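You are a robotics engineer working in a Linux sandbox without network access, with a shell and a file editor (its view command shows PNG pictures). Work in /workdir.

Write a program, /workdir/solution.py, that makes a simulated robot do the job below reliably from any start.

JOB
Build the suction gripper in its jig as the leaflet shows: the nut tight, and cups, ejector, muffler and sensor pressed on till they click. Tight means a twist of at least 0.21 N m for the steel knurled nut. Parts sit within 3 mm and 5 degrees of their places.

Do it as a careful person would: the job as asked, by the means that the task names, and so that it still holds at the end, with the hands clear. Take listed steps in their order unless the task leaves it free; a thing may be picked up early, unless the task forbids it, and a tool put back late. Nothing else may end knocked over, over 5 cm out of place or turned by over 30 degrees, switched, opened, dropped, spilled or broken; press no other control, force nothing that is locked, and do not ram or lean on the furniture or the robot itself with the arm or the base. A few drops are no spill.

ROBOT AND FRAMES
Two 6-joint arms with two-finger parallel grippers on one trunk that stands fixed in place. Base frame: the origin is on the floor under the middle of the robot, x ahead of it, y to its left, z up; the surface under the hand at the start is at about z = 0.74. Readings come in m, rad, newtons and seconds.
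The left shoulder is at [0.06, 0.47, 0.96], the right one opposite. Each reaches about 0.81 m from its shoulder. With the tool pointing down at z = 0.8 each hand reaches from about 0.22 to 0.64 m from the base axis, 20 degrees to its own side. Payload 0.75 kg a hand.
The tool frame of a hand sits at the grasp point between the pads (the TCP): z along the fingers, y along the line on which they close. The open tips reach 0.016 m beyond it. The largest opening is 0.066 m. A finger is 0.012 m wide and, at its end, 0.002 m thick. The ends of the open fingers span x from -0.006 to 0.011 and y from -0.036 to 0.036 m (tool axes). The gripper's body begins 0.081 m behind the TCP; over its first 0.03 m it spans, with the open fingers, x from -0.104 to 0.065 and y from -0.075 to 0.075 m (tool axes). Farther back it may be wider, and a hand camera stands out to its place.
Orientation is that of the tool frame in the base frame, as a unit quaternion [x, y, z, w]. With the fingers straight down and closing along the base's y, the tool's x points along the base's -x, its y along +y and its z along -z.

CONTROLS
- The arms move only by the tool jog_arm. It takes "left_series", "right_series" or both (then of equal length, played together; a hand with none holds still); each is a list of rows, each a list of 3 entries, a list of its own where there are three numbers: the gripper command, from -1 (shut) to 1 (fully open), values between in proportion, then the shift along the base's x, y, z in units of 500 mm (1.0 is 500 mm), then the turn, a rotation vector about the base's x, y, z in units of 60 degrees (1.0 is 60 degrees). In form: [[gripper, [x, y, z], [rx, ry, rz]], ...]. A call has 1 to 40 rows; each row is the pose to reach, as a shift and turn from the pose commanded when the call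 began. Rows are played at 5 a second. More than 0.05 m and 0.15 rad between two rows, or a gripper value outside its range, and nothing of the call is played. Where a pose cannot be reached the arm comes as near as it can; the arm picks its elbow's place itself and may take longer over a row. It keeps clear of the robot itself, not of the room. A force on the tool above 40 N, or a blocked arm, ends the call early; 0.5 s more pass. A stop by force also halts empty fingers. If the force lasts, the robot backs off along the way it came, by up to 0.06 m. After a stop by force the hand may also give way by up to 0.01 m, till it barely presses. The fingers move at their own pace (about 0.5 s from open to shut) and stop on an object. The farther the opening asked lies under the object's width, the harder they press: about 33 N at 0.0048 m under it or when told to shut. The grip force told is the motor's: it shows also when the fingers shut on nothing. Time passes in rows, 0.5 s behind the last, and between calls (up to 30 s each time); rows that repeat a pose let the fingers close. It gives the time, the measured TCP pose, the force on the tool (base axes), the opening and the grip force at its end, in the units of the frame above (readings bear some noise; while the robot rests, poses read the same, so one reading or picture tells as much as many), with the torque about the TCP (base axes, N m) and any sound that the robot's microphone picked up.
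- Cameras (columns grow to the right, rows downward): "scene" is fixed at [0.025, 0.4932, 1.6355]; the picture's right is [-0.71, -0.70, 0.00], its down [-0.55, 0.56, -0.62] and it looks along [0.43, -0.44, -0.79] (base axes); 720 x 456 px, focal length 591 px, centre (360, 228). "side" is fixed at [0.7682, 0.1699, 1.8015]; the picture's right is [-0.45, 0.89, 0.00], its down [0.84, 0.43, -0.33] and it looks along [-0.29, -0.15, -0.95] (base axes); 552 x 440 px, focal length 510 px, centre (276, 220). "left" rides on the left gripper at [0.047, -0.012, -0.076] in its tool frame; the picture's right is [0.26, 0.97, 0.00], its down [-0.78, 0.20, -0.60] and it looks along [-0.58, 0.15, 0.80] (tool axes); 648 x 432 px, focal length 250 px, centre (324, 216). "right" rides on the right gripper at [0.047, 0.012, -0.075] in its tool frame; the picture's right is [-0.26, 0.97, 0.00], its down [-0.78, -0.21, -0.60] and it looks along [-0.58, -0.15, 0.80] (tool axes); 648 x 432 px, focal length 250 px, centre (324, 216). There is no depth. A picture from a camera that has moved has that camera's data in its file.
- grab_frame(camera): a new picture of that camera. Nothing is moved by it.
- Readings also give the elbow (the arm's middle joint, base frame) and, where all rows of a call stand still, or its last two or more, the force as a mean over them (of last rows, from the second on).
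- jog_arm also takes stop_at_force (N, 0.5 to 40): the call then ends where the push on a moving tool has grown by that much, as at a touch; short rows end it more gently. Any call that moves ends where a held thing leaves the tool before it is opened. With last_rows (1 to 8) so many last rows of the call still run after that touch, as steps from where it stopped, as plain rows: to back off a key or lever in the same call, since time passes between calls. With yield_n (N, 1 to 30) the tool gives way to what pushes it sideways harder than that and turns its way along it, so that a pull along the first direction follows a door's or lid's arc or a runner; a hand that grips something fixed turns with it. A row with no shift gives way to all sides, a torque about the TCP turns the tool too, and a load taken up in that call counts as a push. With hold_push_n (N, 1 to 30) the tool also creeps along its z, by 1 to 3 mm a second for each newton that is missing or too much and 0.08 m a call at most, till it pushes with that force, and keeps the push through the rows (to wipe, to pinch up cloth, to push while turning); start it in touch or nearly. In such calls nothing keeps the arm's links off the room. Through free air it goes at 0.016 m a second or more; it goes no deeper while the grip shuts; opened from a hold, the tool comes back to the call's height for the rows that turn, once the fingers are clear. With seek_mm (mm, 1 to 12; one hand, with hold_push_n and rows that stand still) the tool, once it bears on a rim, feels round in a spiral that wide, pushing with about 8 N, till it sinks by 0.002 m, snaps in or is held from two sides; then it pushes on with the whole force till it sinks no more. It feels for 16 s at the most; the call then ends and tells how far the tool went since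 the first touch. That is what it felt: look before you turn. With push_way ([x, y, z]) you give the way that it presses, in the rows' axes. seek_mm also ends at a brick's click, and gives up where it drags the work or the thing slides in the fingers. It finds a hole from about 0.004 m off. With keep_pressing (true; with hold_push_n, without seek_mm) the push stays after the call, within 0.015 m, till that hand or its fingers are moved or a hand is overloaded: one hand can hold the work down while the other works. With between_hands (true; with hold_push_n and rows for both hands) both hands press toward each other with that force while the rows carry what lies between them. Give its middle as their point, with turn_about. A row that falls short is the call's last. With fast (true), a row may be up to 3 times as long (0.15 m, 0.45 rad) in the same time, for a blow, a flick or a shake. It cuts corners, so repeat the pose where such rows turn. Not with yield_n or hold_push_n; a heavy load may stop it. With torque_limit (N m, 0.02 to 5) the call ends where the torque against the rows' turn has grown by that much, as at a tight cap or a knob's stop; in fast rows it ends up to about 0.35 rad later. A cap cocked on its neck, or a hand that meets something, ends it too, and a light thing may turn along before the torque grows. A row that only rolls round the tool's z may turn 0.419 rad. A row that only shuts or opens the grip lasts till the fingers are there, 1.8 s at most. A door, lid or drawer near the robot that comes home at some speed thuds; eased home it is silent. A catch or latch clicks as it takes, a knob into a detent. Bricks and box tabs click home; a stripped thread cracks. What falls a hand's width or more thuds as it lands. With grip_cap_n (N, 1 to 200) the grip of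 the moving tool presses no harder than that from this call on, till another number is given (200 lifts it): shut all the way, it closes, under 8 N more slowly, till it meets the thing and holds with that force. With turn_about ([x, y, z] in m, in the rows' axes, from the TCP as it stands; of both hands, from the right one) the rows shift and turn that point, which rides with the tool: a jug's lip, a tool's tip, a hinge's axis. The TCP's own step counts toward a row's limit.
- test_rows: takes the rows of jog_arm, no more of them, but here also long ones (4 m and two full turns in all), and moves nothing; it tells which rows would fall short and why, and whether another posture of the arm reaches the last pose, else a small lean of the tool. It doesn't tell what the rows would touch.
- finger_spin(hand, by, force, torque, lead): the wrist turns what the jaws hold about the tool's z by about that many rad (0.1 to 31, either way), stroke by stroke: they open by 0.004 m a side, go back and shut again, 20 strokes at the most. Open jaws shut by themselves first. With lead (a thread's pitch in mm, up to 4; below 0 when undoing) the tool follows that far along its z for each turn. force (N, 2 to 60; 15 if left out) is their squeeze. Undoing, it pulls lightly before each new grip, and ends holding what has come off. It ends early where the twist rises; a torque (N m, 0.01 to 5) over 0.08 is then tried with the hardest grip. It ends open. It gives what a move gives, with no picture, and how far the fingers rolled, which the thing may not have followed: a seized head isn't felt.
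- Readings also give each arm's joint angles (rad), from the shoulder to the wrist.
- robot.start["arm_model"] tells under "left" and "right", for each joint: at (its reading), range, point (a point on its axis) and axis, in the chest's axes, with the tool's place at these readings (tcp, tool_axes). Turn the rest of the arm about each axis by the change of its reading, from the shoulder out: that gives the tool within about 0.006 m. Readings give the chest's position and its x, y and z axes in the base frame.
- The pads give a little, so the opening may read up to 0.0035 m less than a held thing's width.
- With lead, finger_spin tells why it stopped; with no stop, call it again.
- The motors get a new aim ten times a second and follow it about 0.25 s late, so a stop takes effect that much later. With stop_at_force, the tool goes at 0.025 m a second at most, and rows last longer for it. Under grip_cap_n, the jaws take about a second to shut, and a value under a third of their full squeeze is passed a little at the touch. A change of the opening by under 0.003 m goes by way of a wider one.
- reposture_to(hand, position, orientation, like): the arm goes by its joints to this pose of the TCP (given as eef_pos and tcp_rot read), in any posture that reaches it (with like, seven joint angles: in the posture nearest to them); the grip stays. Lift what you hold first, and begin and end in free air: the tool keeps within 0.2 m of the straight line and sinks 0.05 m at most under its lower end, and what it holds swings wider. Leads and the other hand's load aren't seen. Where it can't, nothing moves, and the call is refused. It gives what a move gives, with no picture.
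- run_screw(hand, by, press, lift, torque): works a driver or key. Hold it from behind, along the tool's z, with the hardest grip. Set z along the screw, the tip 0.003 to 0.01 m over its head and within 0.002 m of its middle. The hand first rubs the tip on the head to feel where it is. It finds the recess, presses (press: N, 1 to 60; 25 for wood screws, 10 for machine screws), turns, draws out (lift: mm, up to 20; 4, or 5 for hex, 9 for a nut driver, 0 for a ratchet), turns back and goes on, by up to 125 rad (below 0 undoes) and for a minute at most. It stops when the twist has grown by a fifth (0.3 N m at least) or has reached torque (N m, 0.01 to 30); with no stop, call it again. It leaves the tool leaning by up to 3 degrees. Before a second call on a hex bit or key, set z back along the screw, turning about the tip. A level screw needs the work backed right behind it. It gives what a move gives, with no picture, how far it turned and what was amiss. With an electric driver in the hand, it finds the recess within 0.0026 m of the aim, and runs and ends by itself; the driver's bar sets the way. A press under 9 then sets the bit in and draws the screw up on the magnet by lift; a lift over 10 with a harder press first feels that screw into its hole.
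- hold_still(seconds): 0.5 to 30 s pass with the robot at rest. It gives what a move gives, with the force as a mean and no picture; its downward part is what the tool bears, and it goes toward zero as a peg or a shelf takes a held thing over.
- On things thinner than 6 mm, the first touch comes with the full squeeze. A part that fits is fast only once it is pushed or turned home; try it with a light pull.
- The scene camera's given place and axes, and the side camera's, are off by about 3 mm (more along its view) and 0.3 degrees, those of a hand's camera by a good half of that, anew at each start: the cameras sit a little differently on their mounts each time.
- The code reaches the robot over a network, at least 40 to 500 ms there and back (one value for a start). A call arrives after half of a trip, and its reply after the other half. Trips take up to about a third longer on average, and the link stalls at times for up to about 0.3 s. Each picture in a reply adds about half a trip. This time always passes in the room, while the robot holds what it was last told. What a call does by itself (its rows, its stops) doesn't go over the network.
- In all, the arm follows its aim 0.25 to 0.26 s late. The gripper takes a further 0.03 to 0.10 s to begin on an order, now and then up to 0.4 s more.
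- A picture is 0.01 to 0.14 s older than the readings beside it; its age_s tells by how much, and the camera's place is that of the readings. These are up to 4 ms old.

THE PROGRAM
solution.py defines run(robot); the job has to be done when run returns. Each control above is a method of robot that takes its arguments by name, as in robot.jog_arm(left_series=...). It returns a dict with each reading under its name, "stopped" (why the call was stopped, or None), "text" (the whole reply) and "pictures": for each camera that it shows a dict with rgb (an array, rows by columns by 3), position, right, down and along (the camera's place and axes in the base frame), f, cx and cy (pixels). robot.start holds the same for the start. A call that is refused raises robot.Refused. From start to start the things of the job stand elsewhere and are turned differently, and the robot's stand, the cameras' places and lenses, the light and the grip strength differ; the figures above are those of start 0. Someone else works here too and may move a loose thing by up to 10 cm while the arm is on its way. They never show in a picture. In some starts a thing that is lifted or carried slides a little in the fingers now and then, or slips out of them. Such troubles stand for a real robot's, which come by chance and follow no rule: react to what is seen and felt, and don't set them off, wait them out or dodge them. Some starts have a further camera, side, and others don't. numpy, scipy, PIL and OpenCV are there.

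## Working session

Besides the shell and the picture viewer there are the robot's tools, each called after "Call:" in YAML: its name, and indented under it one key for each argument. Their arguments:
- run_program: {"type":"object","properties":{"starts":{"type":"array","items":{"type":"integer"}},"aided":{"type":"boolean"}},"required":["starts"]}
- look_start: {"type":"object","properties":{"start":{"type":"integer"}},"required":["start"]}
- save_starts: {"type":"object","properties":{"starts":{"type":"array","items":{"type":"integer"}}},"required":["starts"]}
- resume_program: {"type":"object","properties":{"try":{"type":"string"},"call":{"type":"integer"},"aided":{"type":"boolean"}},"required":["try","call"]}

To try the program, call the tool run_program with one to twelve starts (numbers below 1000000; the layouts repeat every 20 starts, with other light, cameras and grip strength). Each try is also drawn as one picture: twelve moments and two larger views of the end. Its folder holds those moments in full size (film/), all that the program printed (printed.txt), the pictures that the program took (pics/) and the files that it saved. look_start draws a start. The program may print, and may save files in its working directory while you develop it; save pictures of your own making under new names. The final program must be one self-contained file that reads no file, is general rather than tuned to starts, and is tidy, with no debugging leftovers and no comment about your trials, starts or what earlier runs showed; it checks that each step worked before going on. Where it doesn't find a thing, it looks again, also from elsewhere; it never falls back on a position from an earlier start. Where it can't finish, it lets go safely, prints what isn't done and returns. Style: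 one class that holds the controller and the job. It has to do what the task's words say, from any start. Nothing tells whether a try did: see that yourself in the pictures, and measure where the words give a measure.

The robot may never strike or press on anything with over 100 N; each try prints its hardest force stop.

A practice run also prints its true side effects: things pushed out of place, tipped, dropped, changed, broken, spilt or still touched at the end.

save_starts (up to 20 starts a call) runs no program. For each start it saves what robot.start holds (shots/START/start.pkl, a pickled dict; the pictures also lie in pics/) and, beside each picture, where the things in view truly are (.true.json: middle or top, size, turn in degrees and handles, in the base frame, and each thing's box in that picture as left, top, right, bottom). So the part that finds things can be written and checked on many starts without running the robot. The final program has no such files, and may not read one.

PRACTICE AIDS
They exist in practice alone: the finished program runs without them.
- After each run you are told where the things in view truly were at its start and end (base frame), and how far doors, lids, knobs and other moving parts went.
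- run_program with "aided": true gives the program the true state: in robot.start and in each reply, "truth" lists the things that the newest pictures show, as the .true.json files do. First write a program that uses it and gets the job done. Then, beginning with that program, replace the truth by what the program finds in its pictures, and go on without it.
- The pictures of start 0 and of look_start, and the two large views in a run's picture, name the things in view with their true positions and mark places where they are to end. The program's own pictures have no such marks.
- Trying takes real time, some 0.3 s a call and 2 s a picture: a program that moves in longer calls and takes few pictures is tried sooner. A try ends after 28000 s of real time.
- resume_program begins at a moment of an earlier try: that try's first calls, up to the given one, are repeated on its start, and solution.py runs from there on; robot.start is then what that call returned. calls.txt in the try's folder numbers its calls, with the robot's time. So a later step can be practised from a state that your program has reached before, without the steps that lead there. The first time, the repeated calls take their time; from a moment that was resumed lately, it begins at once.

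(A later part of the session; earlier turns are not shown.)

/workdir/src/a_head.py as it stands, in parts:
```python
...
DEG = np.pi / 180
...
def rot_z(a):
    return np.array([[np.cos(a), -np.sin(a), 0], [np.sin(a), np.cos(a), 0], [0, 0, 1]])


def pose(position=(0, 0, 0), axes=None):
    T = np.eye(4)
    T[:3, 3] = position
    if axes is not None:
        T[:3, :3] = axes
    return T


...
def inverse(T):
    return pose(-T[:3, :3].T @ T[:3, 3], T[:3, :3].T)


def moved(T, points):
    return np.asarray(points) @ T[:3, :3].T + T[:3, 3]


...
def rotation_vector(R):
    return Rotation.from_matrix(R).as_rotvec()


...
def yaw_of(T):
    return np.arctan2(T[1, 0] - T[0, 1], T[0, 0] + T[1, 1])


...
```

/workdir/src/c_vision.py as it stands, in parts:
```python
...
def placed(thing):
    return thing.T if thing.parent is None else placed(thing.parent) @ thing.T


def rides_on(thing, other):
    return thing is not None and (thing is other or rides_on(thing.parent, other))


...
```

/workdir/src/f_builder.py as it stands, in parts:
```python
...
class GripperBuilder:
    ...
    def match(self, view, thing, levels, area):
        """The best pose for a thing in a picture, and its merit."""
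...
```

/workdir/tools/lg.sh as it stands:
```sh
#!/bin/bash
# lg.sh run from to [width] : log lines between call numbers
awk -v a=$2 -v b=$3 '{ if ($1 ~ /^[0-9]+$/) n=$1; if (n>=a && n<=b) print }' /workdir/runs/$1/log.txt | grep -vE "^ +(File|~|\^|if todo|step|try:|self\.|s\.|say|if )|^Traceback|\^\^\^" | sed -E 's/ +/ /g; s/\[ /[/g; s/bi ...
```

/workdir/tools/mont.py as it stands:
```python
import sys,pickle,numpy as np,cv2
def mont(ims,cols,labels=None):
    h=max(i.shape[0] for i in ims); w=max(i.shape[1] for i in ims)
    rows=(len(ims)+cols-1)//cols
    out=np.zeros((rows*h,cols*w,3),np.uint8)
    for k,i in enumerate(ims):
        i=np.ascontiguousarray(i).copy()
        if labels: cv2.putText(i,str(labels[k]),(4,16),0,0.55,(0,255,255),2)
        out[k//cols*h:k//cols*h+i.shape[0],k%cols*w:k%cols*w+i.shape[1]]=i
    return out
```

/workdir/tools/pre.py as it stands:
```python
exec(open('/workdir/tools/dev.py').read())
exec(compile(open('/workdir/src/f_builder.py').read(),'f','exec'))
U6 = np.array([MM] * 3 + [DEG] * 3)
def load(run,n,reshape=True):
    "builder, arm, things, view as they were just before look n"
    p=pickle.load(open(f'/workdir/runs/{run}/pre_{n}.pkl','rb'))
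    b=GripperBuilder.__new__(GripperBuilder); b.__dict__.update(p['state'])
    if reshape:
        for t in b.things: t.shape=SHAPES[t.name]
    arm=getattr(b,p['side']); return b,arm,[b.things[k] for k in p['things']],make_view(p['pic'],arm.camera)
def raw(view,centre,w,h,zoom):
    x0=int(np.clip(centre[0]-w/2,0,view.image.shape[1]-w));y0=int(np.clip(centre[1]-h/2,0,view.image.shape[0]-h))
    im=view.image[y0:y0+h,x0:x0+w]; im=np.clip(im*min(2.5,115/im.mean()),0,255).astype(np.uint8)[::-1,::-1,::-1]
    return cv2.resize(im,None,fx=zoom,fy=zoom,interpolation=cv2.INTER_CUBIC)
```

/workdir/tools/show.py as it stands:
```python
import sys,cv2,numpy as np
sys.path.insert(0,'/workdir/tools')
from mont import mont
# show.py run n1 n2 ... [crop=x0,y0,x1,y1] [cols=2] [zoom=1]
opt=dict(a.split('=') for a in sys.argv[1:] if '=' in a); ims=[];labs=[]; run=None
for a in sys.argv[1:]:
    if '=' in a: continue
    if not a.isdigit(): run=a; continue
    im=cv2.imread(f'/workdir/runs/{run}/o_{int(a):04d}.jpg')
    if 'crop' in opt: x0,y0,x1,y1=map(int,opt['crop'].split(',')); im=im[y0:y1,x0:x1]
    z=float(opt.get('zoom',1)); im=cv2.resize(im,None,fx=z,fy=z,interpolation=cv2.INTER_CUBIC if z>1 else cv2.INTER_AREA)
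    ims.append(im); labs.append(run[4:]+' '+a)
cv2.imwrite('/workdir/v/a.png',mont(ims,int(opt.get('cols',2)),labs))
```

```bash
cd /workdir; tools/lg.sh 025_start7 529 548 200; tools/lg.sh 025_start7 441 461 200 | grep -A1 look; python3 tools/show.py 025_start7 535 537 540 542 545 448 crop=330,200,640,440 cols=3 zoom=1.6
```

```text
529 travel right tcp [364.62 -430.37 951.73] q [0.14 -0.13 2.1 -0.01 1.21 0.11] miss [0.62 1.94 0.73] t 1124.9
530 travel left tcp [498.39 356.25 847.1] q [-0.28 0.32 1.95 0.11 0.47 -0.24] miss [-0.27 0.74 0.75] t 1128.2
531 look left anch hand [-0.11 -0.03 -0.17 -0.29 -0.21 -0.01] sup 0.80
 tray ok [0.79 0.93] v0.4 moved [-0.31 0.03 -0.02 0.05 0.04 0.08] at [523.22 327.98 739.97] 
 sleeve ok [0.9 0.85] v1.0 moved [0.07 0.05 -0. -0. -0.04 -0.] at [512.88 353.46 748.01] true [516. 351. 758.] yaw 21.0 tilt 0 d [3.09 -2.45 -0.01]
532 glide left by [10.24 -1.87 -52.83] miss [-1.2 -0.12 0.95] qerr [-1. -5. 6. -2. -1. 4.] F [-5.9, 2.1, 1.3]
533 look left hand [0.11 -0.08 0.37 -0.03 0.14 0.02] sup 0.76
 tray ok [0.76 0.9] v0.2 moved [0.24 0.15 0.02 -0.06 -0.06 -0.02] at [523.39 328.21 739.99] 
 sleeve ok [0.88 0.87] v1.0 moved [0.08 -0.03 -0.02 0.02 -0.05 0.] at [513.04 353.61 747.99] true [516. 351. 758.] yaw 21.0 tilt 0 d [2.96 -2.61 0.01]
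534 glide left by [5.31 -0.13 -21.81] miss [-0.25 -1. -0.05] qerr [-2. -0. 2. 3. -4. -9.] F [-4.6, 0.9, -1.2]
535 look left hand [0.03 -0.02 0.04 -0.05 0.04 0.02] sup 0.75
 tray ok [0.75 0.88] v0.2 moved [-0.04 -0.27 0. -0.06 -0.01 -0.05] at [523.45 327.94 739.99] 
 sleeve ok [0.78 0.74] v1.0 moved [0.12 0.03 -0.07 0.02 -0.04 0.] at [513.18 353.42 747.91] true [516. 351. 758.] yaw 21.0 tilt 0 d [2.82 -2.43 0.09]
536 jaws 0.0 -> 16.9 force 33.0
537 look left hand [0.01 0. 0.01 0.01 -0.01 -0.] sup 0.74
 tray ok [0.68 0.9] v0.2 moved [-0. 0.04 0. 0.02 0. -0.01] at [523.43 327.98 740.] 
 sleeve ok [0.77 0.68] v1.0 moved [0.75 -0.43 -0.03 0. -0.02 -0.] at [513.72 352.91 747.96] true [516. 350. 758.] yaw 21.0 tilt 0 d [2.28 -2.92 0.04]
538 glide left by [0. 0. 25.] miss [0.35 1.07 -3.97] qerr [1. 11. -2. 12. -4. -14.] F [4.2, -0.5, -2.5]
539 travel left tcp [576.61 128.42 893.61] q [-0.61 0.75 1.02 0.04 0.97 -0.13] miss [-0.67 -0.82 4.07] t 1144.2
540 look left anch hand [-0.09 2.08 1.61 0.54 -0.04 0.27] sup 0.64
 sleeve ok [0.75 0.78] v1.0 moved [1.58 0.25 -1.67 0.08 0.8 0.01] at [581.1 128.33 865.9] true [575. 123. 879.] yaw -1.0 tilt 0 d [-6.26 -5.39 3.1]
541 glide left by [2.44 -2.88 -35.72] miss [1.01 -1.96 0.37] qerr [-1. 4. -8. -2. -2. 6.] F [13.3, -9.4, 0.6]
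542 look left anch hand [0.45 0.14 0.1 0.25 -0.07 -0.01] sup 0.61
 sleeve ok [0.76 0.78] v1.0 moved [0.01 0.04 -0.06 -0.04 -0.04 0.01] at [584.83 123.81 830.32] true [579. 119. 844.] yaw 0.0 tilt 1 d [-5.82 -4.92 3.68]
543 nudge [0.91 -1.74 0.11] -> [-0.58 -0.82 -0.6] want [-0. -0. 1. 3. 7. -7.] got [-0. -1. 2. -0. 6. -6.]
544 bear sleeve 2.4 [-1.3 -1.1 38.4] -> [-2.5 0.4 28.8 0. 0.5 -0.2] F [-12.2, 8.2, 4.3] 
545 look left anch hand [0.02 -0.04 0.05 0.04 -0.09 0.01] sup 0.60
 sleeve ok [0.78 0.79] v1.0 moved [-0.03 -0.02 0.03 0.01 0.1 -0.] at [582.84 126.7 820.04] true [577. 121. 834.] yaw 0.0 tilt 1 d [-5.94 -5.69 3.96]
546 bear sleeve 4.0 [-2.7 0.4 28.8] -> [2.8 0.8 28.7 0.2 -1.1 -0.4] F [9.4, -6.8, 16.0] 
547 bear sleeve 5.0 sway [2.8 0.8 28.7] -> [0.1 0.1 28.5 0.4 -0.7 -0.6] F [0.0, 0.7, 11.5] 
548 bear sleeve 6.0 sway [0.1 0.1 28.5] -> [-2.5 -0.1 28.1 0.6 -0.3 -0.8] F [-3.3, 2.2, 11.5] 
 for k,at in enumerate(STEM_PLACES): step(11+k,lambda:b.fit(loose('sleeve'),one('frame'),(*at,8)))
 for k,at in enumerate(STEM_PLACES): step(11+k,lambda:b.fit(loose('sleeve'),one('frame'),(*at,8)))
 raise RuntimeError("insert failed")
RuntimeError: insert failed

end 548 cpu 120
442 look right anch hand [0.2 -0.3 -0.01 -0.01 -0.07 -0.02] sup 0.80
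 sleeve ok [0.9 0.88] v1.0 moved [1.18 0.33 -0. -0.01 -0.01 0.] at [381.51 2.54 739.85] true [374. 1. 750.] yaw -15.0 tilt 0 d [-7.5 -1.53 0.15]
--
446 look right anch hand [1.76 -0.92 0.5 0.09 -0.2 -0.03] sup 0.65
 sleeve ok [0.88 0.86] v1.0 moved [0.25 -0.06 -0.17 -0.07 -0.17 -0.] at [561.35 -61.96 863.94] true [552. -66. 876.] yaw -29.0 tilt 0 d [-9.34 -4.02 2.06]
--
448 look right anch hand [0.07 0.21 0.23 -0.26 -0.11 -0.09] sup 0.63
 sleeve ok [0.89 0.87] v1.0 moved [0.11 -0.03 -0.07 -0.03 0.02 -0.] at [570.07 -57.09 830.37] true [561. -61. 842.] yaw -29.0 tilt 1 d [-9.1 -3.96 1.63]
--
453 look right anch hand [-0.44 1.35 -0.2 0.21 -0.04 0.01] sup 0.72
 sleeve ok [0.9 0.87] v1.0 moved [0.05 -0.02 -0.02 -0.04 0.03 -0.] at [569.55 -55.69 827.56] true [561. -61. 839.] yaw -29.0 tilt 1 d [-8.6 -5.42 1.44]
--
459 look right anch hand [-0.12 0.19 -0.19 0.09 0.03 -0.04] sup 0.72
 sleeve ok [0.89 0.87] v1.0 moved [0.08 -0.01 -0.02 -0.07 -0.06 0.] at [570.52 -55.69 829.69] true [562. -61. 841.] yaw -30.0 tilt 1 d [-8.55 -5.39 1.31]
--
461 look right anch hand [-0.13 0.03 0.09 0.03 -0.05 -0.03] sup 0.73
 sleeve ok [0.9 0.87] v1.0 moved [-0. -0.01 -0.01 -0.03 -0.02 0.] at [570.55 -55.73 820.93] true [562. -61. 833.] yaw -30.0 tilt 1 d [-8.58 -5.41 2.07]
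```

View /workdir/v/a.png

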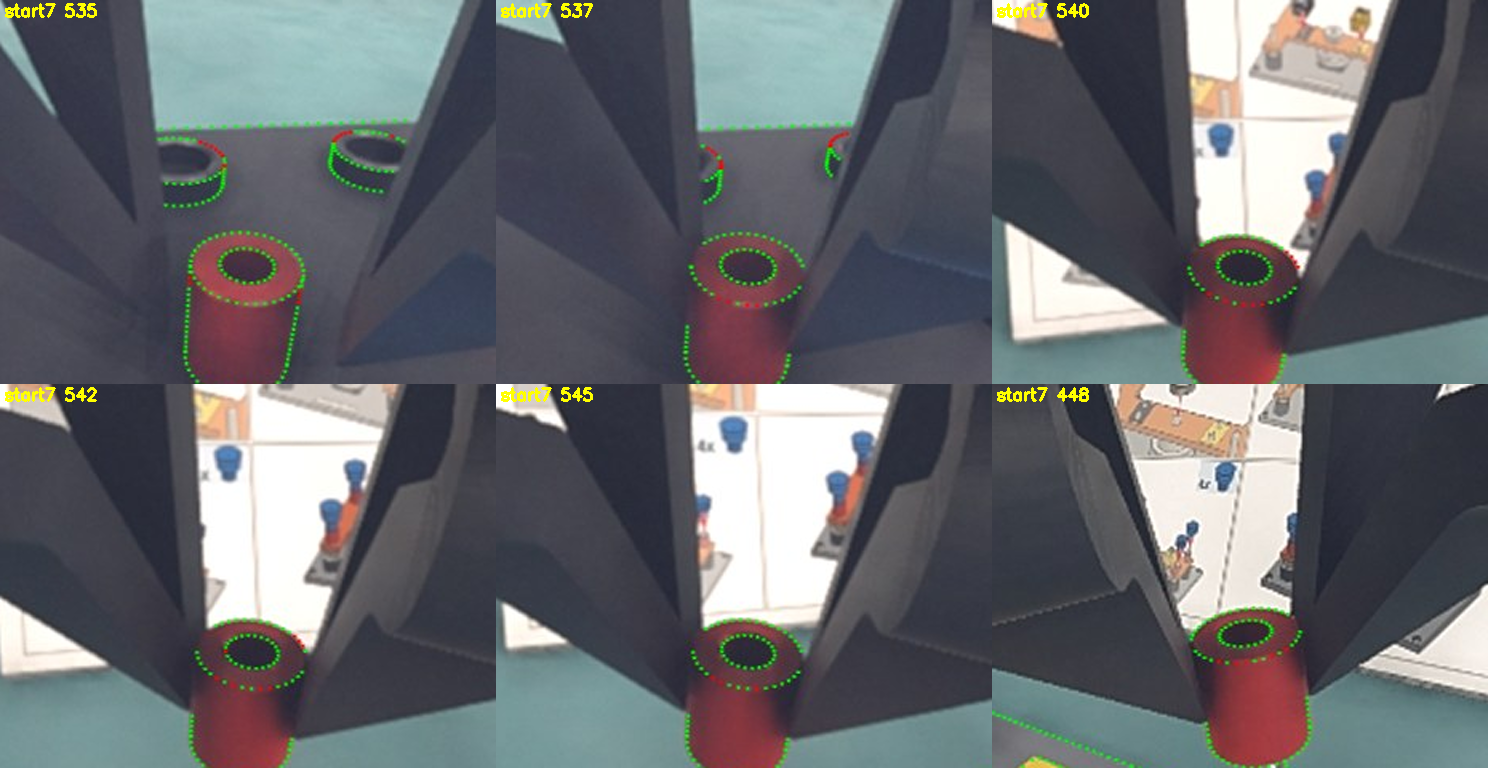

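```bash
cd /workdir; python3 tools/show.py 025_start7 448 542 cols=2 zoom=1; cat > /tmp/a1.py <<'E'
exec(open('/workdir/tools/pre.py').read())
np.set_printoptions(precision=2,suppress=True,linewidth=200)
b,arm,things,view=load('025_start7',542)
print('jig',b.jig.T[:3,3]*1e3,yaw_of(b.jig.T)/DEG)
for t in b.things:
    if rides_on(t,b.jig) and t is not b.jig:
        T=inverse(b.jig.T)@placed(t); print(t.name,T[:3,3]*1e3,rotation_vector(T[:3,:3])/DEG, 'tilt',np.arccos(T[2,2])/DEG)
E
python3 /tmp/a1.py
```

```text
jig [539.57  33.83 740.  ] 1.451265726712408
frame [-0.74  0.11 43.63] [-0.18  0.15 -0.25] tilt 0.2355988619029049
flange [ 0.02  0.14 10.19] [ 0.   -0.34  0.  ] tilt 0.3437386201311297
muffler [ 7.75 51.27 75.84] [ -0.43   0.02 -45.32] tilt 0.4163637020222752
ejector [ 0.4  52.06 50.22] [-0.37  0.65 -0.32] tilt 0.7414832270620357
sensor [ -0.76 -52.37  51.43] [-0.54 -0.02 -0.53] tilt 0.5385899336339913
stem [ 30.98 -90.06  21.61] [-0.18  0.52 45.  ] tilt 0.5323514029687307
stem [-31.35 -90.04  21.25] [-0.22  0.77 45.  ] tilt 0.7783439472153167
stem [48.09 89.93 21.17] [  0.34   0.89 -30.  ] tilt 0.9367970618710774
stem [-47.61  89.72  21.29] [  0.15  -0.04 -45.  ] tilt 0.15530111464076254
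sleeve [ 30.4  -90.29  51.76] [-0.07 -0.23 44.75] tilt 0.23292557383728654
sleeve [-31.59 -90.17  51.5 ] [ 0.05 -0.29 44.75] tilt 0.28472037226375996
```

View /workdir/v/a.png

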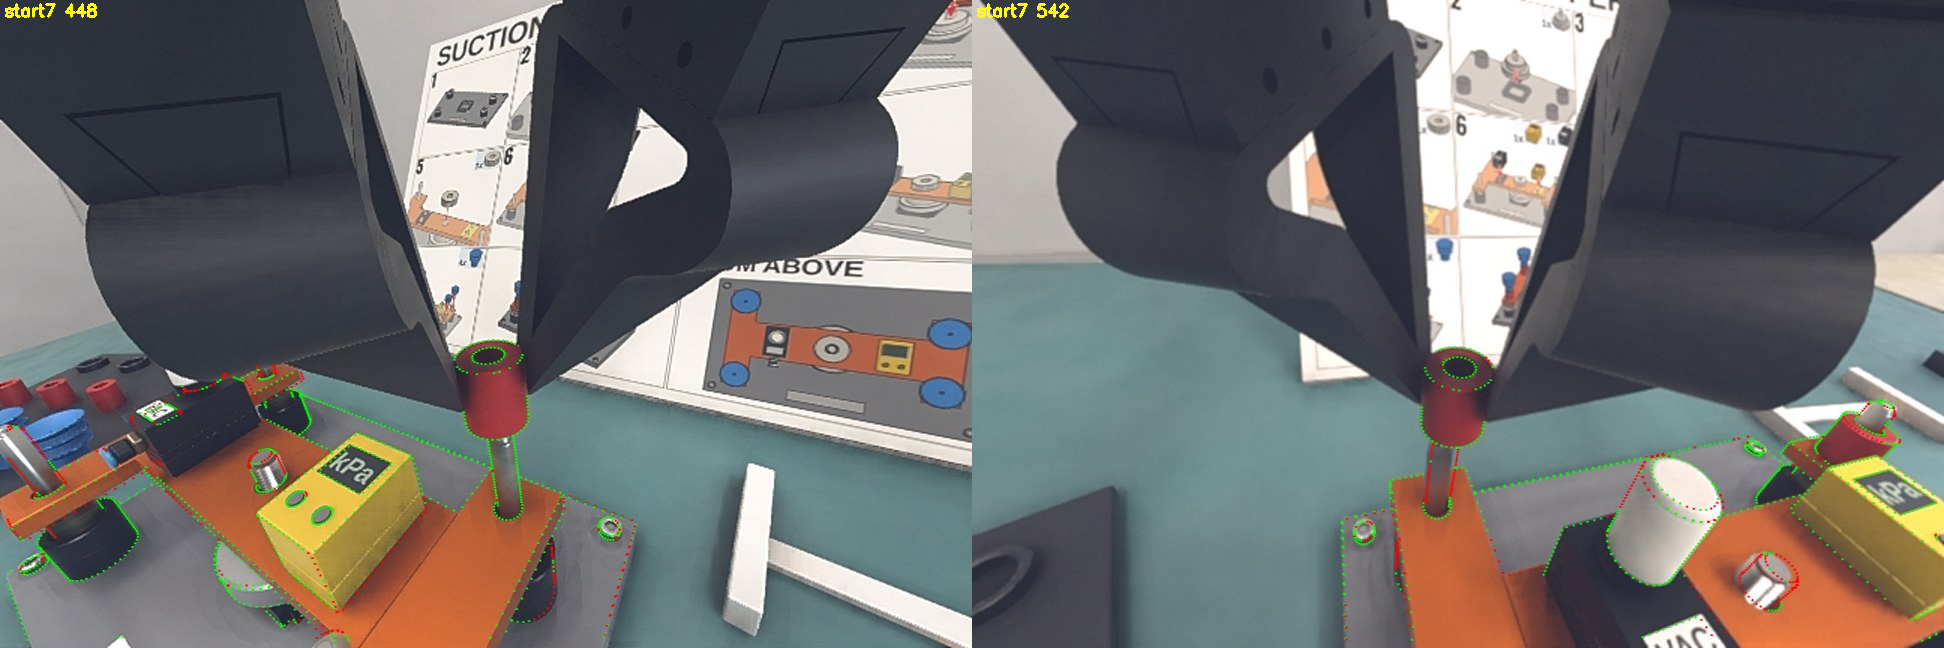

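```bash
cd /workdir; cat > tools/err.py <<'E'
exec(open('/workdir/tools/pre.py').read())
import re,sys,glob
np.set_printoptions(precision=1,suppress=True,linewidth=200)
num=lambda s:np.array([float(x) for x in s.split()])
TJ=pose([0.535,0.03,0.74])
def rows(run):
    rec=pickle.load(open(f'/workdir/runs/{run}/rec.pkl','rb')); looks={l[0]:l for l in rec['looks']}
    cps=sorted(glob.glob(f'/workdir/runs/{run}/pre_*.pkl'),key=lambda f:int(re.findall(r'pre_(\d+)',f)[0]))
    jig=pickle.load(open(cps[-1],'rb'))['state']['jig'].T
    n=None
    for l in open(f'/workdir/runs/{run}/log.txt'):
        m=re.match(r'(\d+) look',l)
        if m: n=int(m[1]); continue
        m=re.match(r'\s+(\w+) ok .*moved \[(.*?)\] at \[(.*?)\] true \[(.*?)\].* d \[(.*?)\]',l)
        if m and n in looks:
            true=num(m[4])/1e3; mine=true-num(m[5])/1e3
            _,side,q,T,anch,load=looks[n]
            e=moved(jig@inverse(TJ),true)-mine
            h=np.arctan2(-T[0,1],T[1,1])
            yield n,side,m[1],load,anch,mine,(rot_z(h).T@e)*1e3,np.arccos(-T[2,2])/DEG,num(m[2])
if __name__=='__main__':
    from collections import defaultdict
    G=defaultdict(list)
    for run in sys.argv[1:]:
        for n,side,name,load,anch,mine,e,tilt,mv in rows(run):
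            near=abs(mine[0]-.535)<.09 and abs(mine[1]-.03)<.13
            if anch and near and np.abs(e).max()<9: G[(name,'held' if load==name else 'rest',run[4:],side)].append(e)
    for k in sorted(G): a=np.array(G[k]); print(*k,len(a),'mean',a.mean(0),'sd',a.std(0))
E
python3 tools/err.py 025_start3 025_start5 025_start7 025_start12 023_start1 | sed -E 's/ +/ /g'
```

```text
ejector held start1 left 5 mean [-1.7 -0.3 0.7] sd [0.3 0.3 0.3]
ejector held start12 left 4 mean [-1.4 0.1 0.6] sd [0.2 0.3 0.2]
ejector held start3 left 5 mean [-1.9 -0.1 0.9] sd [0.2 0.5 0.2]
ejector held start7 left 3 mean [-2. 0.2 1.3] sd [0.3 0.6 0.2]
ejector rest start1 left 1 mean [-2.1 0.6 1.7] sd [0. 0. 0.]
ejector rest start12 left 1 mean [-1. 1. 1.] sd [0. 0. 0.]
ejector rest start3 left 1 mean [-1.4 0.8 1.8] sd [0. 0. 0.]
ejector rest start7 left 1 mean [-1.6 0.8 2.2] sd [0. 0. 0.]
flange held start1 left 4 mean [-0. -0. -0.2] sd [0.2 0.2 0.3]
flange held start12 right 4 mean [ 0.4 -0.2 -0.3] sd [0.2 0.3 0.2]
flange held start3 left 5 mean [0.1 0.3 0.1] sd [0.2 0.3 0.4]
flange held start5 left 3 mean [-0. -0.2 -0.1] sd [0.2 0.2 0.2]
flange held start7 left 3 mean [0. 0.1 0.1] sd [0.2 0.2 0.4]
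flange rest start1 left 1 mean [-0.1 0.1 -0.2] sd [0. 0. 0.]
flange rest start12 right 1 mean [-0. -0.3 -0.2] sd [0. 0. 0.]
flange rest start3 left 1 mean [ 0.1 -0.1 -0.1] sd [0. 0. 0.]
flange rest start5 left 1 mean [-0.1 0.1 0.3] sd [0. 0. 0.]
flange rest start7 left 1 mean [ 0.2 -0.1 -0.2] sd [0. 0. 0.]
frame held start1 right 7 mean [-0.7 -0.2 0.2] sd [0.3 0.3 0.2]
frame held start12 right 3 mean [-1.3 0.2 0.5] sd [0.4 0.2 0.2]
frame held start3 right 8 mean [-1.2 -0.1 0.4] sd [0.3 0.4 0.3]
frame held start7 right 6 mean [-0.8 0.1 0.2] sd [0.3 0.3 0.3]
frame rest start1 right 1 mean [-0.1 -0.2 -0.3] sd [0. 0. 0.]
frame rest start12 right 1 mean [ 0.2 0.3 -0.9] sd [0. 0. 0.]
frame rest start3 right 1 mean [ 0.1 -0.8 -0.3] sd [0. 0. 0.]
frame rest start7 right 1 mean [-0.3 -0.1 -0.1] sd [0. 0. 0.]
sleeve held start7 left 3 mean [-3.1 -2.2 3.6] sd [0.2 0.4 0.4]
sleeve held start7 right 10 mean [-1.6 0.6 1.6] sd [0.3 0.8 0.3]
sleeve rest start7 right 2 mean [0.3 0.1 0.4] sd [0.3 0.4 0.1]
stem held start1 left 13 mean [-0. -0.1 0.3] sd [0.3 0.3 0.4]
stem held start1 right 21 mean [ 0.1 -0.1 0. ] sd [0.4 0.3 0.4]
stem held start12 left 9 mean [-0.3 0.1 0.2] sd [0.6 0.3 0.5]
stem held start12 right 3 mean [-0.4 0.1 0.5] sd [0.3 0. 0.2]
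stem held start3 left 6 mean [ 0. -0.1 0.4] sd [0.4 0.3 0.4]
stem held start3 right 6 mean [ 0. -0. 0.4] sd [0.4 0.2 0.4]
stem held start5 right 6 mean [-0.3 0.1 0.6] sd [0.4 0.2 0.5]
stem held start7 left 6 mean [-0.9 0.2 0.6] sd [0.5 0.2 0.3]
stem held start7 right 6 mean [ 0.3 -0.2 0.1] sd [0.3 0.3 0.5]
stem rest start1 left 2 mean [-0.5 -0.1 0.4] sd [0.2 0.1 0.5]
stem rest start1 right 2 mean [-0.1 0.1 0.2] sd [0.2 0.2 0.1]
stem rest start12 left 3 mean [-0.3 -0. 0.5] sd [0.2 0.1 0.5]
stem rest start12 right 1 mean [-0.2 0.3 0.2] sd [0. 0. 0.]
stem rest start3 left 2 mean [-0.4 -0.2 1. ] sd [0. 0.1 0.4]
stem rest start3 right 2 mean [-0.3 0.1 0.4] sd [0.1 0.1 0.1]
stem rest start5 right 1 mean [-0.3 0.4 0.7] sd [0. 0. 0.]
stem rest start7 left 2 mean [-0.5 0. 0.8] sd [0.1 0. 0.1]
stem rest start7 right 2 mean [-0.2 -0.1 0.6] sd [0. 0.1 0.2]
```

```bash
cd /workdir; cat tools/dims.py; cat /tmp/f5.py; sed -n 1,340p src/c_vision.py
```

```text
exec(open('/workdir/tools/pre.py').read())
_src=open('/workdir/tools/dimfit.py').read(); exec(_src[_src.index('def dimfit'):])
def part_views(items,name,pick=None):
    "views in which the part stands at the origin; the hand is free"
    out=[]
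    for run,n in items:
        b,arm,th,view=load(run,n); part=[t for t in th if t.name==name] or ([pick(b)] if pick else b.named(name)); part=part[0]
        if part in th: 
            b.look(arm,*th,view=view)
        else: b.look(arm,*th,view=view)
        I=inverse(placed(part)); O=pose((0,0,1.0))
        hand=body(arm.hand.shape,O@I@arm.hand.T,spread(4,3)); view.camera=body([],arm.camera.T,parent=hand); view.hand=hand; view.T0=hand.T.copy(); view.tag=f'{run[4:]} {n}'
        view.others=[body(t.shape,O@I@placed(t),name=t.name) for t in b.things if t is not part]
        out.append(view)
    return out
def realign(views,thing,cov=None):
    for v in views:
        T0=thing.T; thing.cov=spread(3,3) if cov is None else cov
        align(v,[thing],[thing],[v.hand]+v.others,count=8)
        v.hand.T=T0@inverse(thing.T)@v.hand.T; v.T0=v.hand.T.copy(); thing.T=T0
def sheet(views,thing,z=0.025,w=150,h=170,zoom=2.5,cols=4):
    ims=[overlay(v,v.e,zoom,(project(v,moved(thing.T,[0,0,z]))[0],w,h)) for v in views]
    cv2.imwrite('/workdir/v/a.png',mont(ims,cols,[v.tag+' %.2f'%support(v.e)[0] for v in views]))
exec(open('/workdir/tools/dims.py').read())
items=[('023_start1',n) for n in (381,383,385,387,392,394,398)]
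V=part_views(items,'sensor')
def se(P):
    h=P['h']
    return ([block((-P['x'],P['x']), (-P['y'],P['y']), (0,h), "yellow"), mark((P['d0'],P['d1']), (-P['dy'],P['dy']), h, "black")]
            + disc(P['br'], h+P['bz'], "hole", (P['bx'],P['by'])) + disc(P['br'], h+P['bz'], "hole", (P['bx'],-P['by'])))
P=dict(x=18,y=13,h=23.7,d0=0,d1=12.7,dy=10,br=2.6,bz=.3,bx=-9.9,by=6.1)
t=body(se(P),pose((0,0,1.0)),name='sensor')
for k in range(2):
    realign(V,t); P=dimfit({'sensor':se},P,V,{'f':t},[],its=8,fixed=('y',))
items=[('023_start1',n) for n in (317,319,322,325,330,336,339,341,343,346,350,352,376)]
V=part_views(items,'ejector')
def ej(P):
    h=P['h']
    return ([block((-P['x'],P['x']), (-P['y'],P['y']), (0,h), "black"), mark((P['d0'],P['d1']), (-P['dy'],P['dy']), h, "white"),
     solid([(x,P['fr']*np.cos(a),P['fz']+P['fr']*np.sin(a)) for x in (-P['fx'],-P['x']) for a in np.arange(12)*np.pi/6],'finger')]
     +disc(P['pr'],h,'hole',(P['px'],0)))
P=dict(x=19,y=12,h=25,d0=-15.2,d1=-6.6,dy=8.5,pr=4,px=6.5,fr=5.5,fz=16,fx=31)
t=body(ej(P),pose((0,0,1.0)),name='ejector')
for k in range(2):
    realign(V,t,spread(1.5,1.5)); P=dimfit({'ejector':ej},P,V,{'f':t},[],its=8,fixed=('y','fr','fz','fx'))
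sheet(V[:12],t,z=0.012,w=130,h=130,zoom=2.4,cols=4)


# ---------------------------------------------------------------- convex solids, given in mm

COLOURS = {
    "mat": (62, 90, 90), "plate": (100, 100, 106), "black": (26, 26, 32), "tray": (56, 54, 58),
    "orange": (160, 76, 38), "red": (140, 40, 45), "blue": (50, 95, 150), "yellow": (165, 140, 50),
    "white": (200, 200, 195), "alloy": (118, 118, 118), "steel": (110, 110, 110), "hole": (40, 40, 40),
    "room": (120, 130, 130), "finger": (40, 40, 45),
}
STUFF = {name: k for k, name in enumerate(COLOURS)}
RGB = np.array(list(COLOURS.values()), float)
VIVID = np.isin(list(COLOURS), ["orange", "red", "blue", "yellow"])
FICKLE = np.isin(list(COLOURS), ["steel", "hole", "room"])


def solid(corners, stuff, points=(), steps=(), lathe=None):
    """A convex solid with samples of its sharp edges; a turned one also has an outline that moves with the view."""
    corners = np.asarray(corners, float) * MM
    planes = np.unique(ConvexHull(corners).equations.round(7), axis=0)
    middle = (corners.min(0) + corners.max(0)) / 2
    return SimpleNamespace(planes=planes, corners=corners, middle=middle, stuff=STUFF[stuff], lathe=lathe,
                           radius=np.linalg.norm(corners - middle, axis=1).max(),
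                           points=np.reshape(points, (-1, 3)) * MM, steps=np.reshape(steps, (-1, 3)) * MM)


def block(x, y, z, stuff, foot=True):
    """A box between the given limits. A thin one is a mark; it and one without a foot show only their top."""
    ring = [(x[0], y[0]), (x[1], y[0]), (x[1], y[1]), (x[0], y[1])]
    low, high = ([np.array([*c, level], float) for c in ring] for level in z)
    lines = [(high[k], high[k - 1]) for k in range(4)]
    if foot and z[1] - z[0] > 1:
        lines += [(low[k], low[k - 1]) for k in range(4)] + list(zip(low, high))
    points, steps = [], []
    for a, b in lines:
        count = int(np.ceil(np.linalg.norm(b - a) ** 0.75 - 1e-6))
        points += [a + (b - a) * (k + 0.5) / count for k in range(count)]
        steps += [(b - a) / count] * count
    return solid(low + high, stuff, points, steps)


def turned(profile, stuff, at=(0, 0), rims=True):
    """Solids turned about z from a profile of (height, radius) pairs."""
    solids = []
    for (z0, r0), (z1, r1) in zip(profile, profile[1:]):
        if z1 <= z0:
            continue
        angles = np.arange(24) * np.pi / 12
        corners = [(at[0] + r * np.cos(a), at[1] + r * np.sin(a), z) for z, r in ((z0, r0), (z1, r1)) for a in angles]
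        points, steps = [], []
        for z, r in ([(z0, r0), (z1, r1)] if z1 - z0 > 0.5 else [(z1, r1)]) if rims else []:
            count = 8 * int(np.ceil(r ** 0.6 + 0.3))
            for a in (np.arange(count) + 0.5) * 2 * np.pi / count:
                points.append((at[0] + r * np.cos(a), at[1] + r * np.sin(a), z))
                steps.append(np.array([-np.sin(a), np.cos(a), 0]) * 2 * np.pi * r / count)
        lathe = np.array([*at, z0, r0, z1, r1]) * MM if z1 - z0 > 0.9 else None
        solids.append(solid(corners, stuff, points, steps, lathe))
    return solids


def disc(radius, z, stuff, at=(0, 0)):
    """A round mark or the mouth of a hole, on a face at height z."""
    return turned([(z - 0.1, radius), (z + 0.1, radius)], stuff, at)


def outline(lathe, eye):
    """Samples of the two lines along which a cone's side turns away from the eye."""
    x, y, z0, r0, z1, r1 = lathe
    across = np.hypot(eye[0] - x, eye[1] - y) + 1e-9
    ratio = (r0 + (r1 - r0) * (eye[2] - z0) / (z1 - z0)) / across
    if abs(ratio) >= 1:
        return np.zeros((0, 3)), np.zeros((0, 3))
    count = int(np.ceil((z1 - z0) / (1.2 * MM) - 1e-6))
    points, steps = [], []
    for angle in np.arctan2(eye[1] - y, eye[0] - x) + np.arccos(ratio) * np.array([1, -1]):
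        a = np.array([x + r0 * np.cos(angle), y + r0 * np.sin(angle), z0])
        b = np.array([x + r1 * np.cos(angle), y + r1 * np.sin(angle), z1])
        points.append(a + (b - a) * ((np.arange(count) + 0.5) / count)[:, None])
        steps.append(np.tile((b - a) / count, (count, 1)))
    return np.vstack(points), np.vstack(steps)


# ---------------------------------------------------------------- bodies and views

def body(shape, T, cov=None, parent=None, name=""):
    """Solids at a pose T in their parent's axes (or the room's), which is uncertain by cov in their own."""
    return SimpleNamespace(shape=shape, T=T, cov=cov, parent=parent, name=name)


def placed(thing):
    return thing.T if thing.parent is None else placed(thing.parent) @ thing.T


def rides_on(thing, other):
    return thing is not None and (thing is other or rides_on(thing.parent, other))


def make_view(picture, camera):
    image = picture["rgb"].astype(np.float32)
    return SimpleNamespace(image=image, camera=camera, f=picture["f"], likeness=None,
                           centre=np.array([picture["cx"], picture["cy"]]) - 0.5,
                           light=cv2.GaussianBlur(image.mean(2), (0, 0), 3.0) + 0.25 * float(image.mean()))


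def project(view, points):
    local = moved(inverse(placed(view.camera)), points)
    depth = np.maximum(local[..., 2:], 1e-4)
    return view.centre + view.f * local[..., :2] / depth, depth[..., 0]


def sight_lines(view, pixels):
    local = np.c_[(np.reshape(pixels, (-1, 2)) - view.centre) / view.f, np.ones(np.size(pixels) // 2)]
    return unit(local) @ placed(view.camera)[:3, :3].T


def on_level(view, pixels, z):
    eye, lines = placed(view.camera)[:3, 3], sight_lines(view, pixels)
    return eye + lines * ((z - eye[2]) / np.minimum(lines[:, 2], -1e-3))[:, None]


def inside(view, pixels, margin=4):
    height, width = view.image.shape[:2]
    return np.all((pixels > margin) & (pixels < [width - 1 - margin, height - 1 - margin]), axis=-1)


def sample(image, pixels):
    grid = pixels.astype(np.float32)
    grid = grid if grid.ndim == 3 else grid[:, None]
    values = cv2.remap(image, grid, None, cv2.INTER_LINEAR, borderMode=cv2.BORDER_REPLICATE)
    return values if pixels.ndim == 3 else values[:, 0]


def cast(eye, lines, bodies):
    """Distance, stuff and surface normal of what each sight line meets first."""
    depth, normal = np.full(len(lines), np.inf), np.tile(UP, (len(lines), 1))
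    near_mat = (lines[:, 2] < 0) & (np.hypot(lines[:, 0], lines[:, 1]) * (eye[2] - 0.74) < -0.22 * lines[:, 2])
    stuff = np.where(near_mat | (lines[:, 2] < -0.5), STUFF["mat"], STUFF["room"])
    for thing in bodies:
        T = placed(thing)
        origin, local = moved(inverse(T), eye), lines @ T[:3, :3]
        for part in thing.shape:
            offset = part.middle - origin
            near = np.flatnonzero(offset @ offset - (local @ offset) ** 2 < part.radius ** 2)
            if len(near) == 0:
                continue
            slope = local[near] @ part.planes[:, :3].T
            reach = -(part.planes[:, :3] @ origin + part.planes[:, 3]) / np.where(slope == 0, 1e-12, slope)
            entries = np.where(slope < 0, reach, -np.inf)
            entry = entries.max(1)
            hit = (entry > 0) & (entry < np.where(slope >= 0, reach, np.inf).min(1)) & (entry < depth[near])
            depth[near[hit]], stuff[near[hit]] = entry[hit], part.stuff
            normal[near[hit]] = part.planes[entries[hit].argmax(1), :3] @ T[:3, :3].T
    return depth, stuff, normal


def edge_pixels(view, edges):
    """Where the edge samples lie in the room and in the picture, their normals there, and their lengths."""
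    points, ends = np.empty((2, len(edges.points), 3))
    for k, thing in enumerate(edges.bodies):
        own, T = edges.owner == k, placed(thing)
        points[own], ends[own] = moved(T, edges.points[own]), moved(T, edges.points[own] + 0.1 * edges.steps[own])
    pixels = project(view, points)[0]
    along = (project(view, ends)[0] - pixels) * 10
    return points, pixels, unit(along)[:, ::-1] * [1, -1], np.linalg.norm(along, axis=1)


def keep_edges(edges, chosen):
    for key, value in vars(edges).items():
        if isinstance(value, np.ndarray):
            setattr(edges, key, value[chosen])


def visible_edges(view, bodies, others):
    """The edges of the bodies that should show, each with the change of colour to expect across it."""
    eye = placed(view.camera)[:3, 3]
    found = []
    for k, thing in enumerate(bodies):
        local_eye = moved(inverse(placed(thing)), eye)
        for part in thing.shape:
            found.append((part.points, part.steps, k))
            if part.lathe is not None:
                found.append((*outline(part.lathe, local_eye), k))
    edges = SimpleNamespace(bodies=bodies, points=np.vstack([f[0] for f in found]),
                            steps=np.vstack([f[1] for f in found]),
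                            owner=np.concatenate([np.full(len(f[0]), f[2]) for f in found]))
    points, pixels, _, _ = edge_pixels(view, edges)
    keep_edges(edges, inside(view, pixels) & (project(view, points)[1] > 0.02))
    scene = list(bodies) + [b for b in others if not any(b is own for own in bodies)]
    points = edge_pixels(view, edges)[0]
    keep_edges(edges, cast(eye, unit(points - eye), scene)[0] > np.linalg.norm(points - eye, axis=1) - 0.8 * MM)
    points, pixels, normals, lengths = edge_pixels(view, edges)
    sides = [cast(eye, sight_lines(view, pixels + side * normals), scene) for side in (-0.9, 0.9, -2.5, 2.5)]
    (depth_a, a, normal_a), (depth_b, b, normal_b) = sides[:2]
    crease = (np.sum(normal_a * normal_b, 1) < 0.8) | (np.abs(np.minimum(depth_a, 9) - np.minimum(depth_b, 9)) > 0.012)
    change = RGB[b] - RGB[a]
    vivid = VIVID[a] | VIVID[b]
    change -= change.mean(1, keepdims=True) * np.where(vivid | (np.abs(change.mean(1)) < 42), 0.92, 0.0)[:, None]
    grey_pair = ~vivid & (np.ptp(change, axis=1) < 10) & (np.abs(change.mean(1)) < 10)
    darkest = (a == STUFF["black"]) | (b == STUFF["black"])
    change[darkest & ~vivid] = np.where(a == STUFF["black"], 1.0, -1.0)[darkest & ~vivid, None]
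    edges.signed = (a != b) & (vivid | darkest | ~(FICKLE[a] | FICKLE[b] | grey_pair))
    edges.filter = np.where(edges.signed[:, None], unit(change), 3 ** -0.5)
    crowded = (sides[2][1] != a) | (sides[3][1] != b)
    edges.weight = np.minimum(lengths / 3, 1) * np.where(a == b, 0.3, 1) * np.where(crowded, 0.4, 1)
    edges.outer = a != b
    distance = np.linalg.norm(points - eye, axis=1)
    by_finger = np.any([(side[1] == STUFF["finger"]) & ((side[0] < distance) | ~vivid) for side in sides], axis=0)
    keep_edges(edges, ((a != b) | (crease & (a != STUFF["black"]))) & ~by_finger)
    return edges


def contrast(edges, slopes, light):
    """How strongly the colour slopes (samples x places x rgb) look like the expected edges."""
    along = np.einsum("npc,nc->np", slopes, edges.filter)
    return np.where(edges.signed[:, None], along, np.linalg.norm(slopes, axis=2)) / light


def pixel_jacobian(view, edges, points, free):
    """How the samples move in the picture (samples x 2 x 6 per free body) as the free bodies shift and turn."""
    C = placed(view.camera)
    local = moved(inverse(C), points)
    lens = np.zeros((len(points), 2, 3))
    lens[:, 0, 0] = lens[:, 1, 1] = 1
    lens[:, :, 2] = -local[:, :2] / local[:, 2:]
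    lens = (lens * (view.f / local[:, 2])[:, None, None]) @ C[:3, :3].T
    blocks = []
    for thing in free:
        T = placed(thing)
        sign = np.array([rides_on(b, thing) for b in edges.bodies], float)[edges.owner] - rides_on(view.camera, thing)
        shift = lens @ T[:3, :3] * sign[:, None, None]
        blocks += [shift, np.cross(moved(inverse(T), points)[:, None], shift)]
    return np.concatenate(blocks, axis=2)


def nearest_edges(view, edges, pixels, normals, doubt):
    """For each sample the offset (pixels, along its normal) and strength of the likeliest edge in the picture."""
    span = int(np.clip(np.ceil(2.5 * doubt.max()), 3, 14))
    offsets = np.arange(-span - 1, span + 1.1, 0.5)
    places = pixels[:, None] + offsets[:, None] * normals[:, None]
    sideways = normals[:, None, ::-1] * [1, -1]
    profile = sum(sample(view.image, places + k * sideways) for k in (-1, 0, 1)) / 3
    strength = contrast(edges, (profile[:, 3:] - profile[:, :-3]) / 1.5, sample(view.light, pixels)[:, None])
    strength = (strength[:, 1:] + strength[:, :-1]) / 2
    before, here, after, offsets = strength[:, :-2], strength[:, 1:-1], strength[:, 2:], offsets[3:-3]
    merit = np.where((here >= before) & (here > after) & (here > 0), np.abs(here) ** 0.7, 0)
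    merit = merit * np.exp(-0.5 * (offsets / doubt[:, None]) ** 2)
    rows, best = np.arange(len(pixels)), merit.argmax(1)
    before, here, after = before[rows, best], here[rows, best], after[rows, best]
    fine = np.clip(0.25 * (before - after) / np.minimum(before - 2 * here + after, -1e-9), -0.25, 0.25)
    return offsets[best] + fine, np.where(merit[rows, best] > 0, here, 0)


def prior_information(free):
    information = np.zeros((6 * len(free),) * 2)
    for k, thing in enumerate(free):
        information[6 * k:6 * k + 6, 6 * k:6 * k + 6] = np.linalg.inv(thing.cov + 1e-13 * np.eye(6))
    return information


def refine(sightings, free, priors, doubts):
    """Pulls the free bodies to where their edges lie on those of the pictures; gives the joint covariance."""
    prior = prior_information(free)
    for doubt in doubts:
        hessian = prior.copy()
        pull = prior @ np.concatenate([twist_between(b.T, T) for b, T in zip(free, priors)])
        for view, edges in sightings:
            if len(edges.points) == 0:
                continue
            points, pixels, normals, _ = edge_pixels(view, edges)
            offset, strength = nearest_edges(view, edges, pixels, normals, np.full(len(pixels), doubt + 0.6))
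            clear = strength ** 2 / (strength ** 2 + 0.035 ** 2) * inside(view, pixels, 2)
            weight = edges.weight * clear / (1 + (offset / doubt) ** 2) / max(1.2, doubt) ** 2
            J = np.einsum("nk,nkj->nj", normals, pixel_jacobian(view, edges, points, free))
            hessian += J.T @ (J * weight[:, None])
            pull += J.T @ (weight * offset)
            edges.offset, edges.match = offset, clear * np.exp(-0.5 * (offset / 0.9) ** 2)
        step = np.linalg.solve(hessian, pull)
        for k, thing in enumerate(free):
            thing.T = thing.T @ twist_pose(step[6 * k:6 * k + 6])
    return np.linalg.inv(hessian)


def coarse_guesses(view, edges, free, count):
    """The best few steps of the free bodies, from a grid over the ways in which their edges may be displaced."""
    few = SimpleNamespace(**vars(edges))
    share = np.cumsum(edges.weight * np.where(edges.signed, 1, 0.5))
    keep_edges(few, np.searchsorted(share, (np.arange(220) + 0.5) / 220 * share[-1]))
    points, pixels, normals, _ = edge_pixels(view, few)
    root = np.linalg.cholesky(np.linalg.inv(prior_information(free)))
    J = pixel_jacobian(view, few, points, free) @ root
    _, sizes, ways = np.linalg.svd(np.einsum("nk,nkj->nj", normals, J) / np.sqrt(len(pixels)), full_matrices=False)
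    pitch = 1.0
    while np.prod(2 * np.floor(2.8 * sizes[:4] / pitch) + 1) > 6000:
        pitch *= 1.15
    halves = np.floor(2.8 * sizes[:4] / pitch)
    axes = [np.arange(-n, n + 1) * pitch / max(size, 1e-9) for n, size in zip(halves, sizes)]
    grid = np.stack(np.meshgrid(*axes, indexing="ij"), -1).reshape(-1, 4)
    grid = grid[np.linalg.norm(grid, axis=1) < 3.3]
    blur = round(max(0.8, 0.6 * pitch), 1)
    smooth = cv2.GaussianBlur(view.image, (0, 0), blur)
    places = pixels[:, None] + np.einsum("nkj,gj->ngk", J @ ways[:4].T, grid)
    slopes = sum(sample(cv2.Sobel(smooth, cv2.CV_32F, 1 - k, k, scale=0.125), places) * normals[:, k, None, None]
                 for k in (0, 1))
    strength = contrast(few, slopes, sample(view.light, places)) * np.hypot(blur, 1) * inside(view, places, 1)
    merit = np.tanh(np.maximum(strength, -0.02) / 0.12).mean(0) - 0.004 * np.sum(grid ** 2, 1)
    guesses = []
    while len(guesses) < count and merit.max() > -1:
        best = grid[merit.argmax()]
        guesses.append(root @ ways[:4].T @ best)
        merit[np.linalg.norm((grid - best) * sizes[:4], axis=1) < max(2.5, 1.8 * pitch)] = -1
    return guesses, pitch


def support(edges, thing=None):
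    """The share of a body's expected outline that the picture bears out, and how much of it there is."""
    weight = edges.weight * np.where(edges.outer, 1, 0.3)
    if thing is not None:
        weight = weight * np.array([b is thing for b in edges.bodies])[edges.owner]
    total = weight.sum()
    return (float(weight @ edges.match / total) if total > 0 else 0.0), float(total)


def align(view, bodies, free, others, count=4):
    """Searches the free bodies' uncertainty for the poses at which the picture shows these bodies best."""
    priors = [b.T for b in free]
    edges = visible_edges(view, bodies, others)
    if edges.weight.sum() < 4:
        return 0.0
    guesses, pitch = coarse_guesses(view, edges, free, count)
    information, results = prior_information(free), []
    for guess in guesses:
        for k, thing in enumerate(free):
            thing.T = priors[k] @ twist_pose(guess[6 * k:6 * k + 6])
        refine([(view, edges)], free, priors, np.geomspace(max(1.2, pitch), 0.7, 7))
        step = np.concatenate([twist_between(T, b.T) for b, T in zip(free, priors)])
        results.append((support(edges)[0] - 0.004 * step @ information @ step, [b.T for b in free]))
    merit, poses = max(results, key=lambda result: result[0])
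    for thing, T in zip(free, poses):
        thing.T = T
    return merit
```

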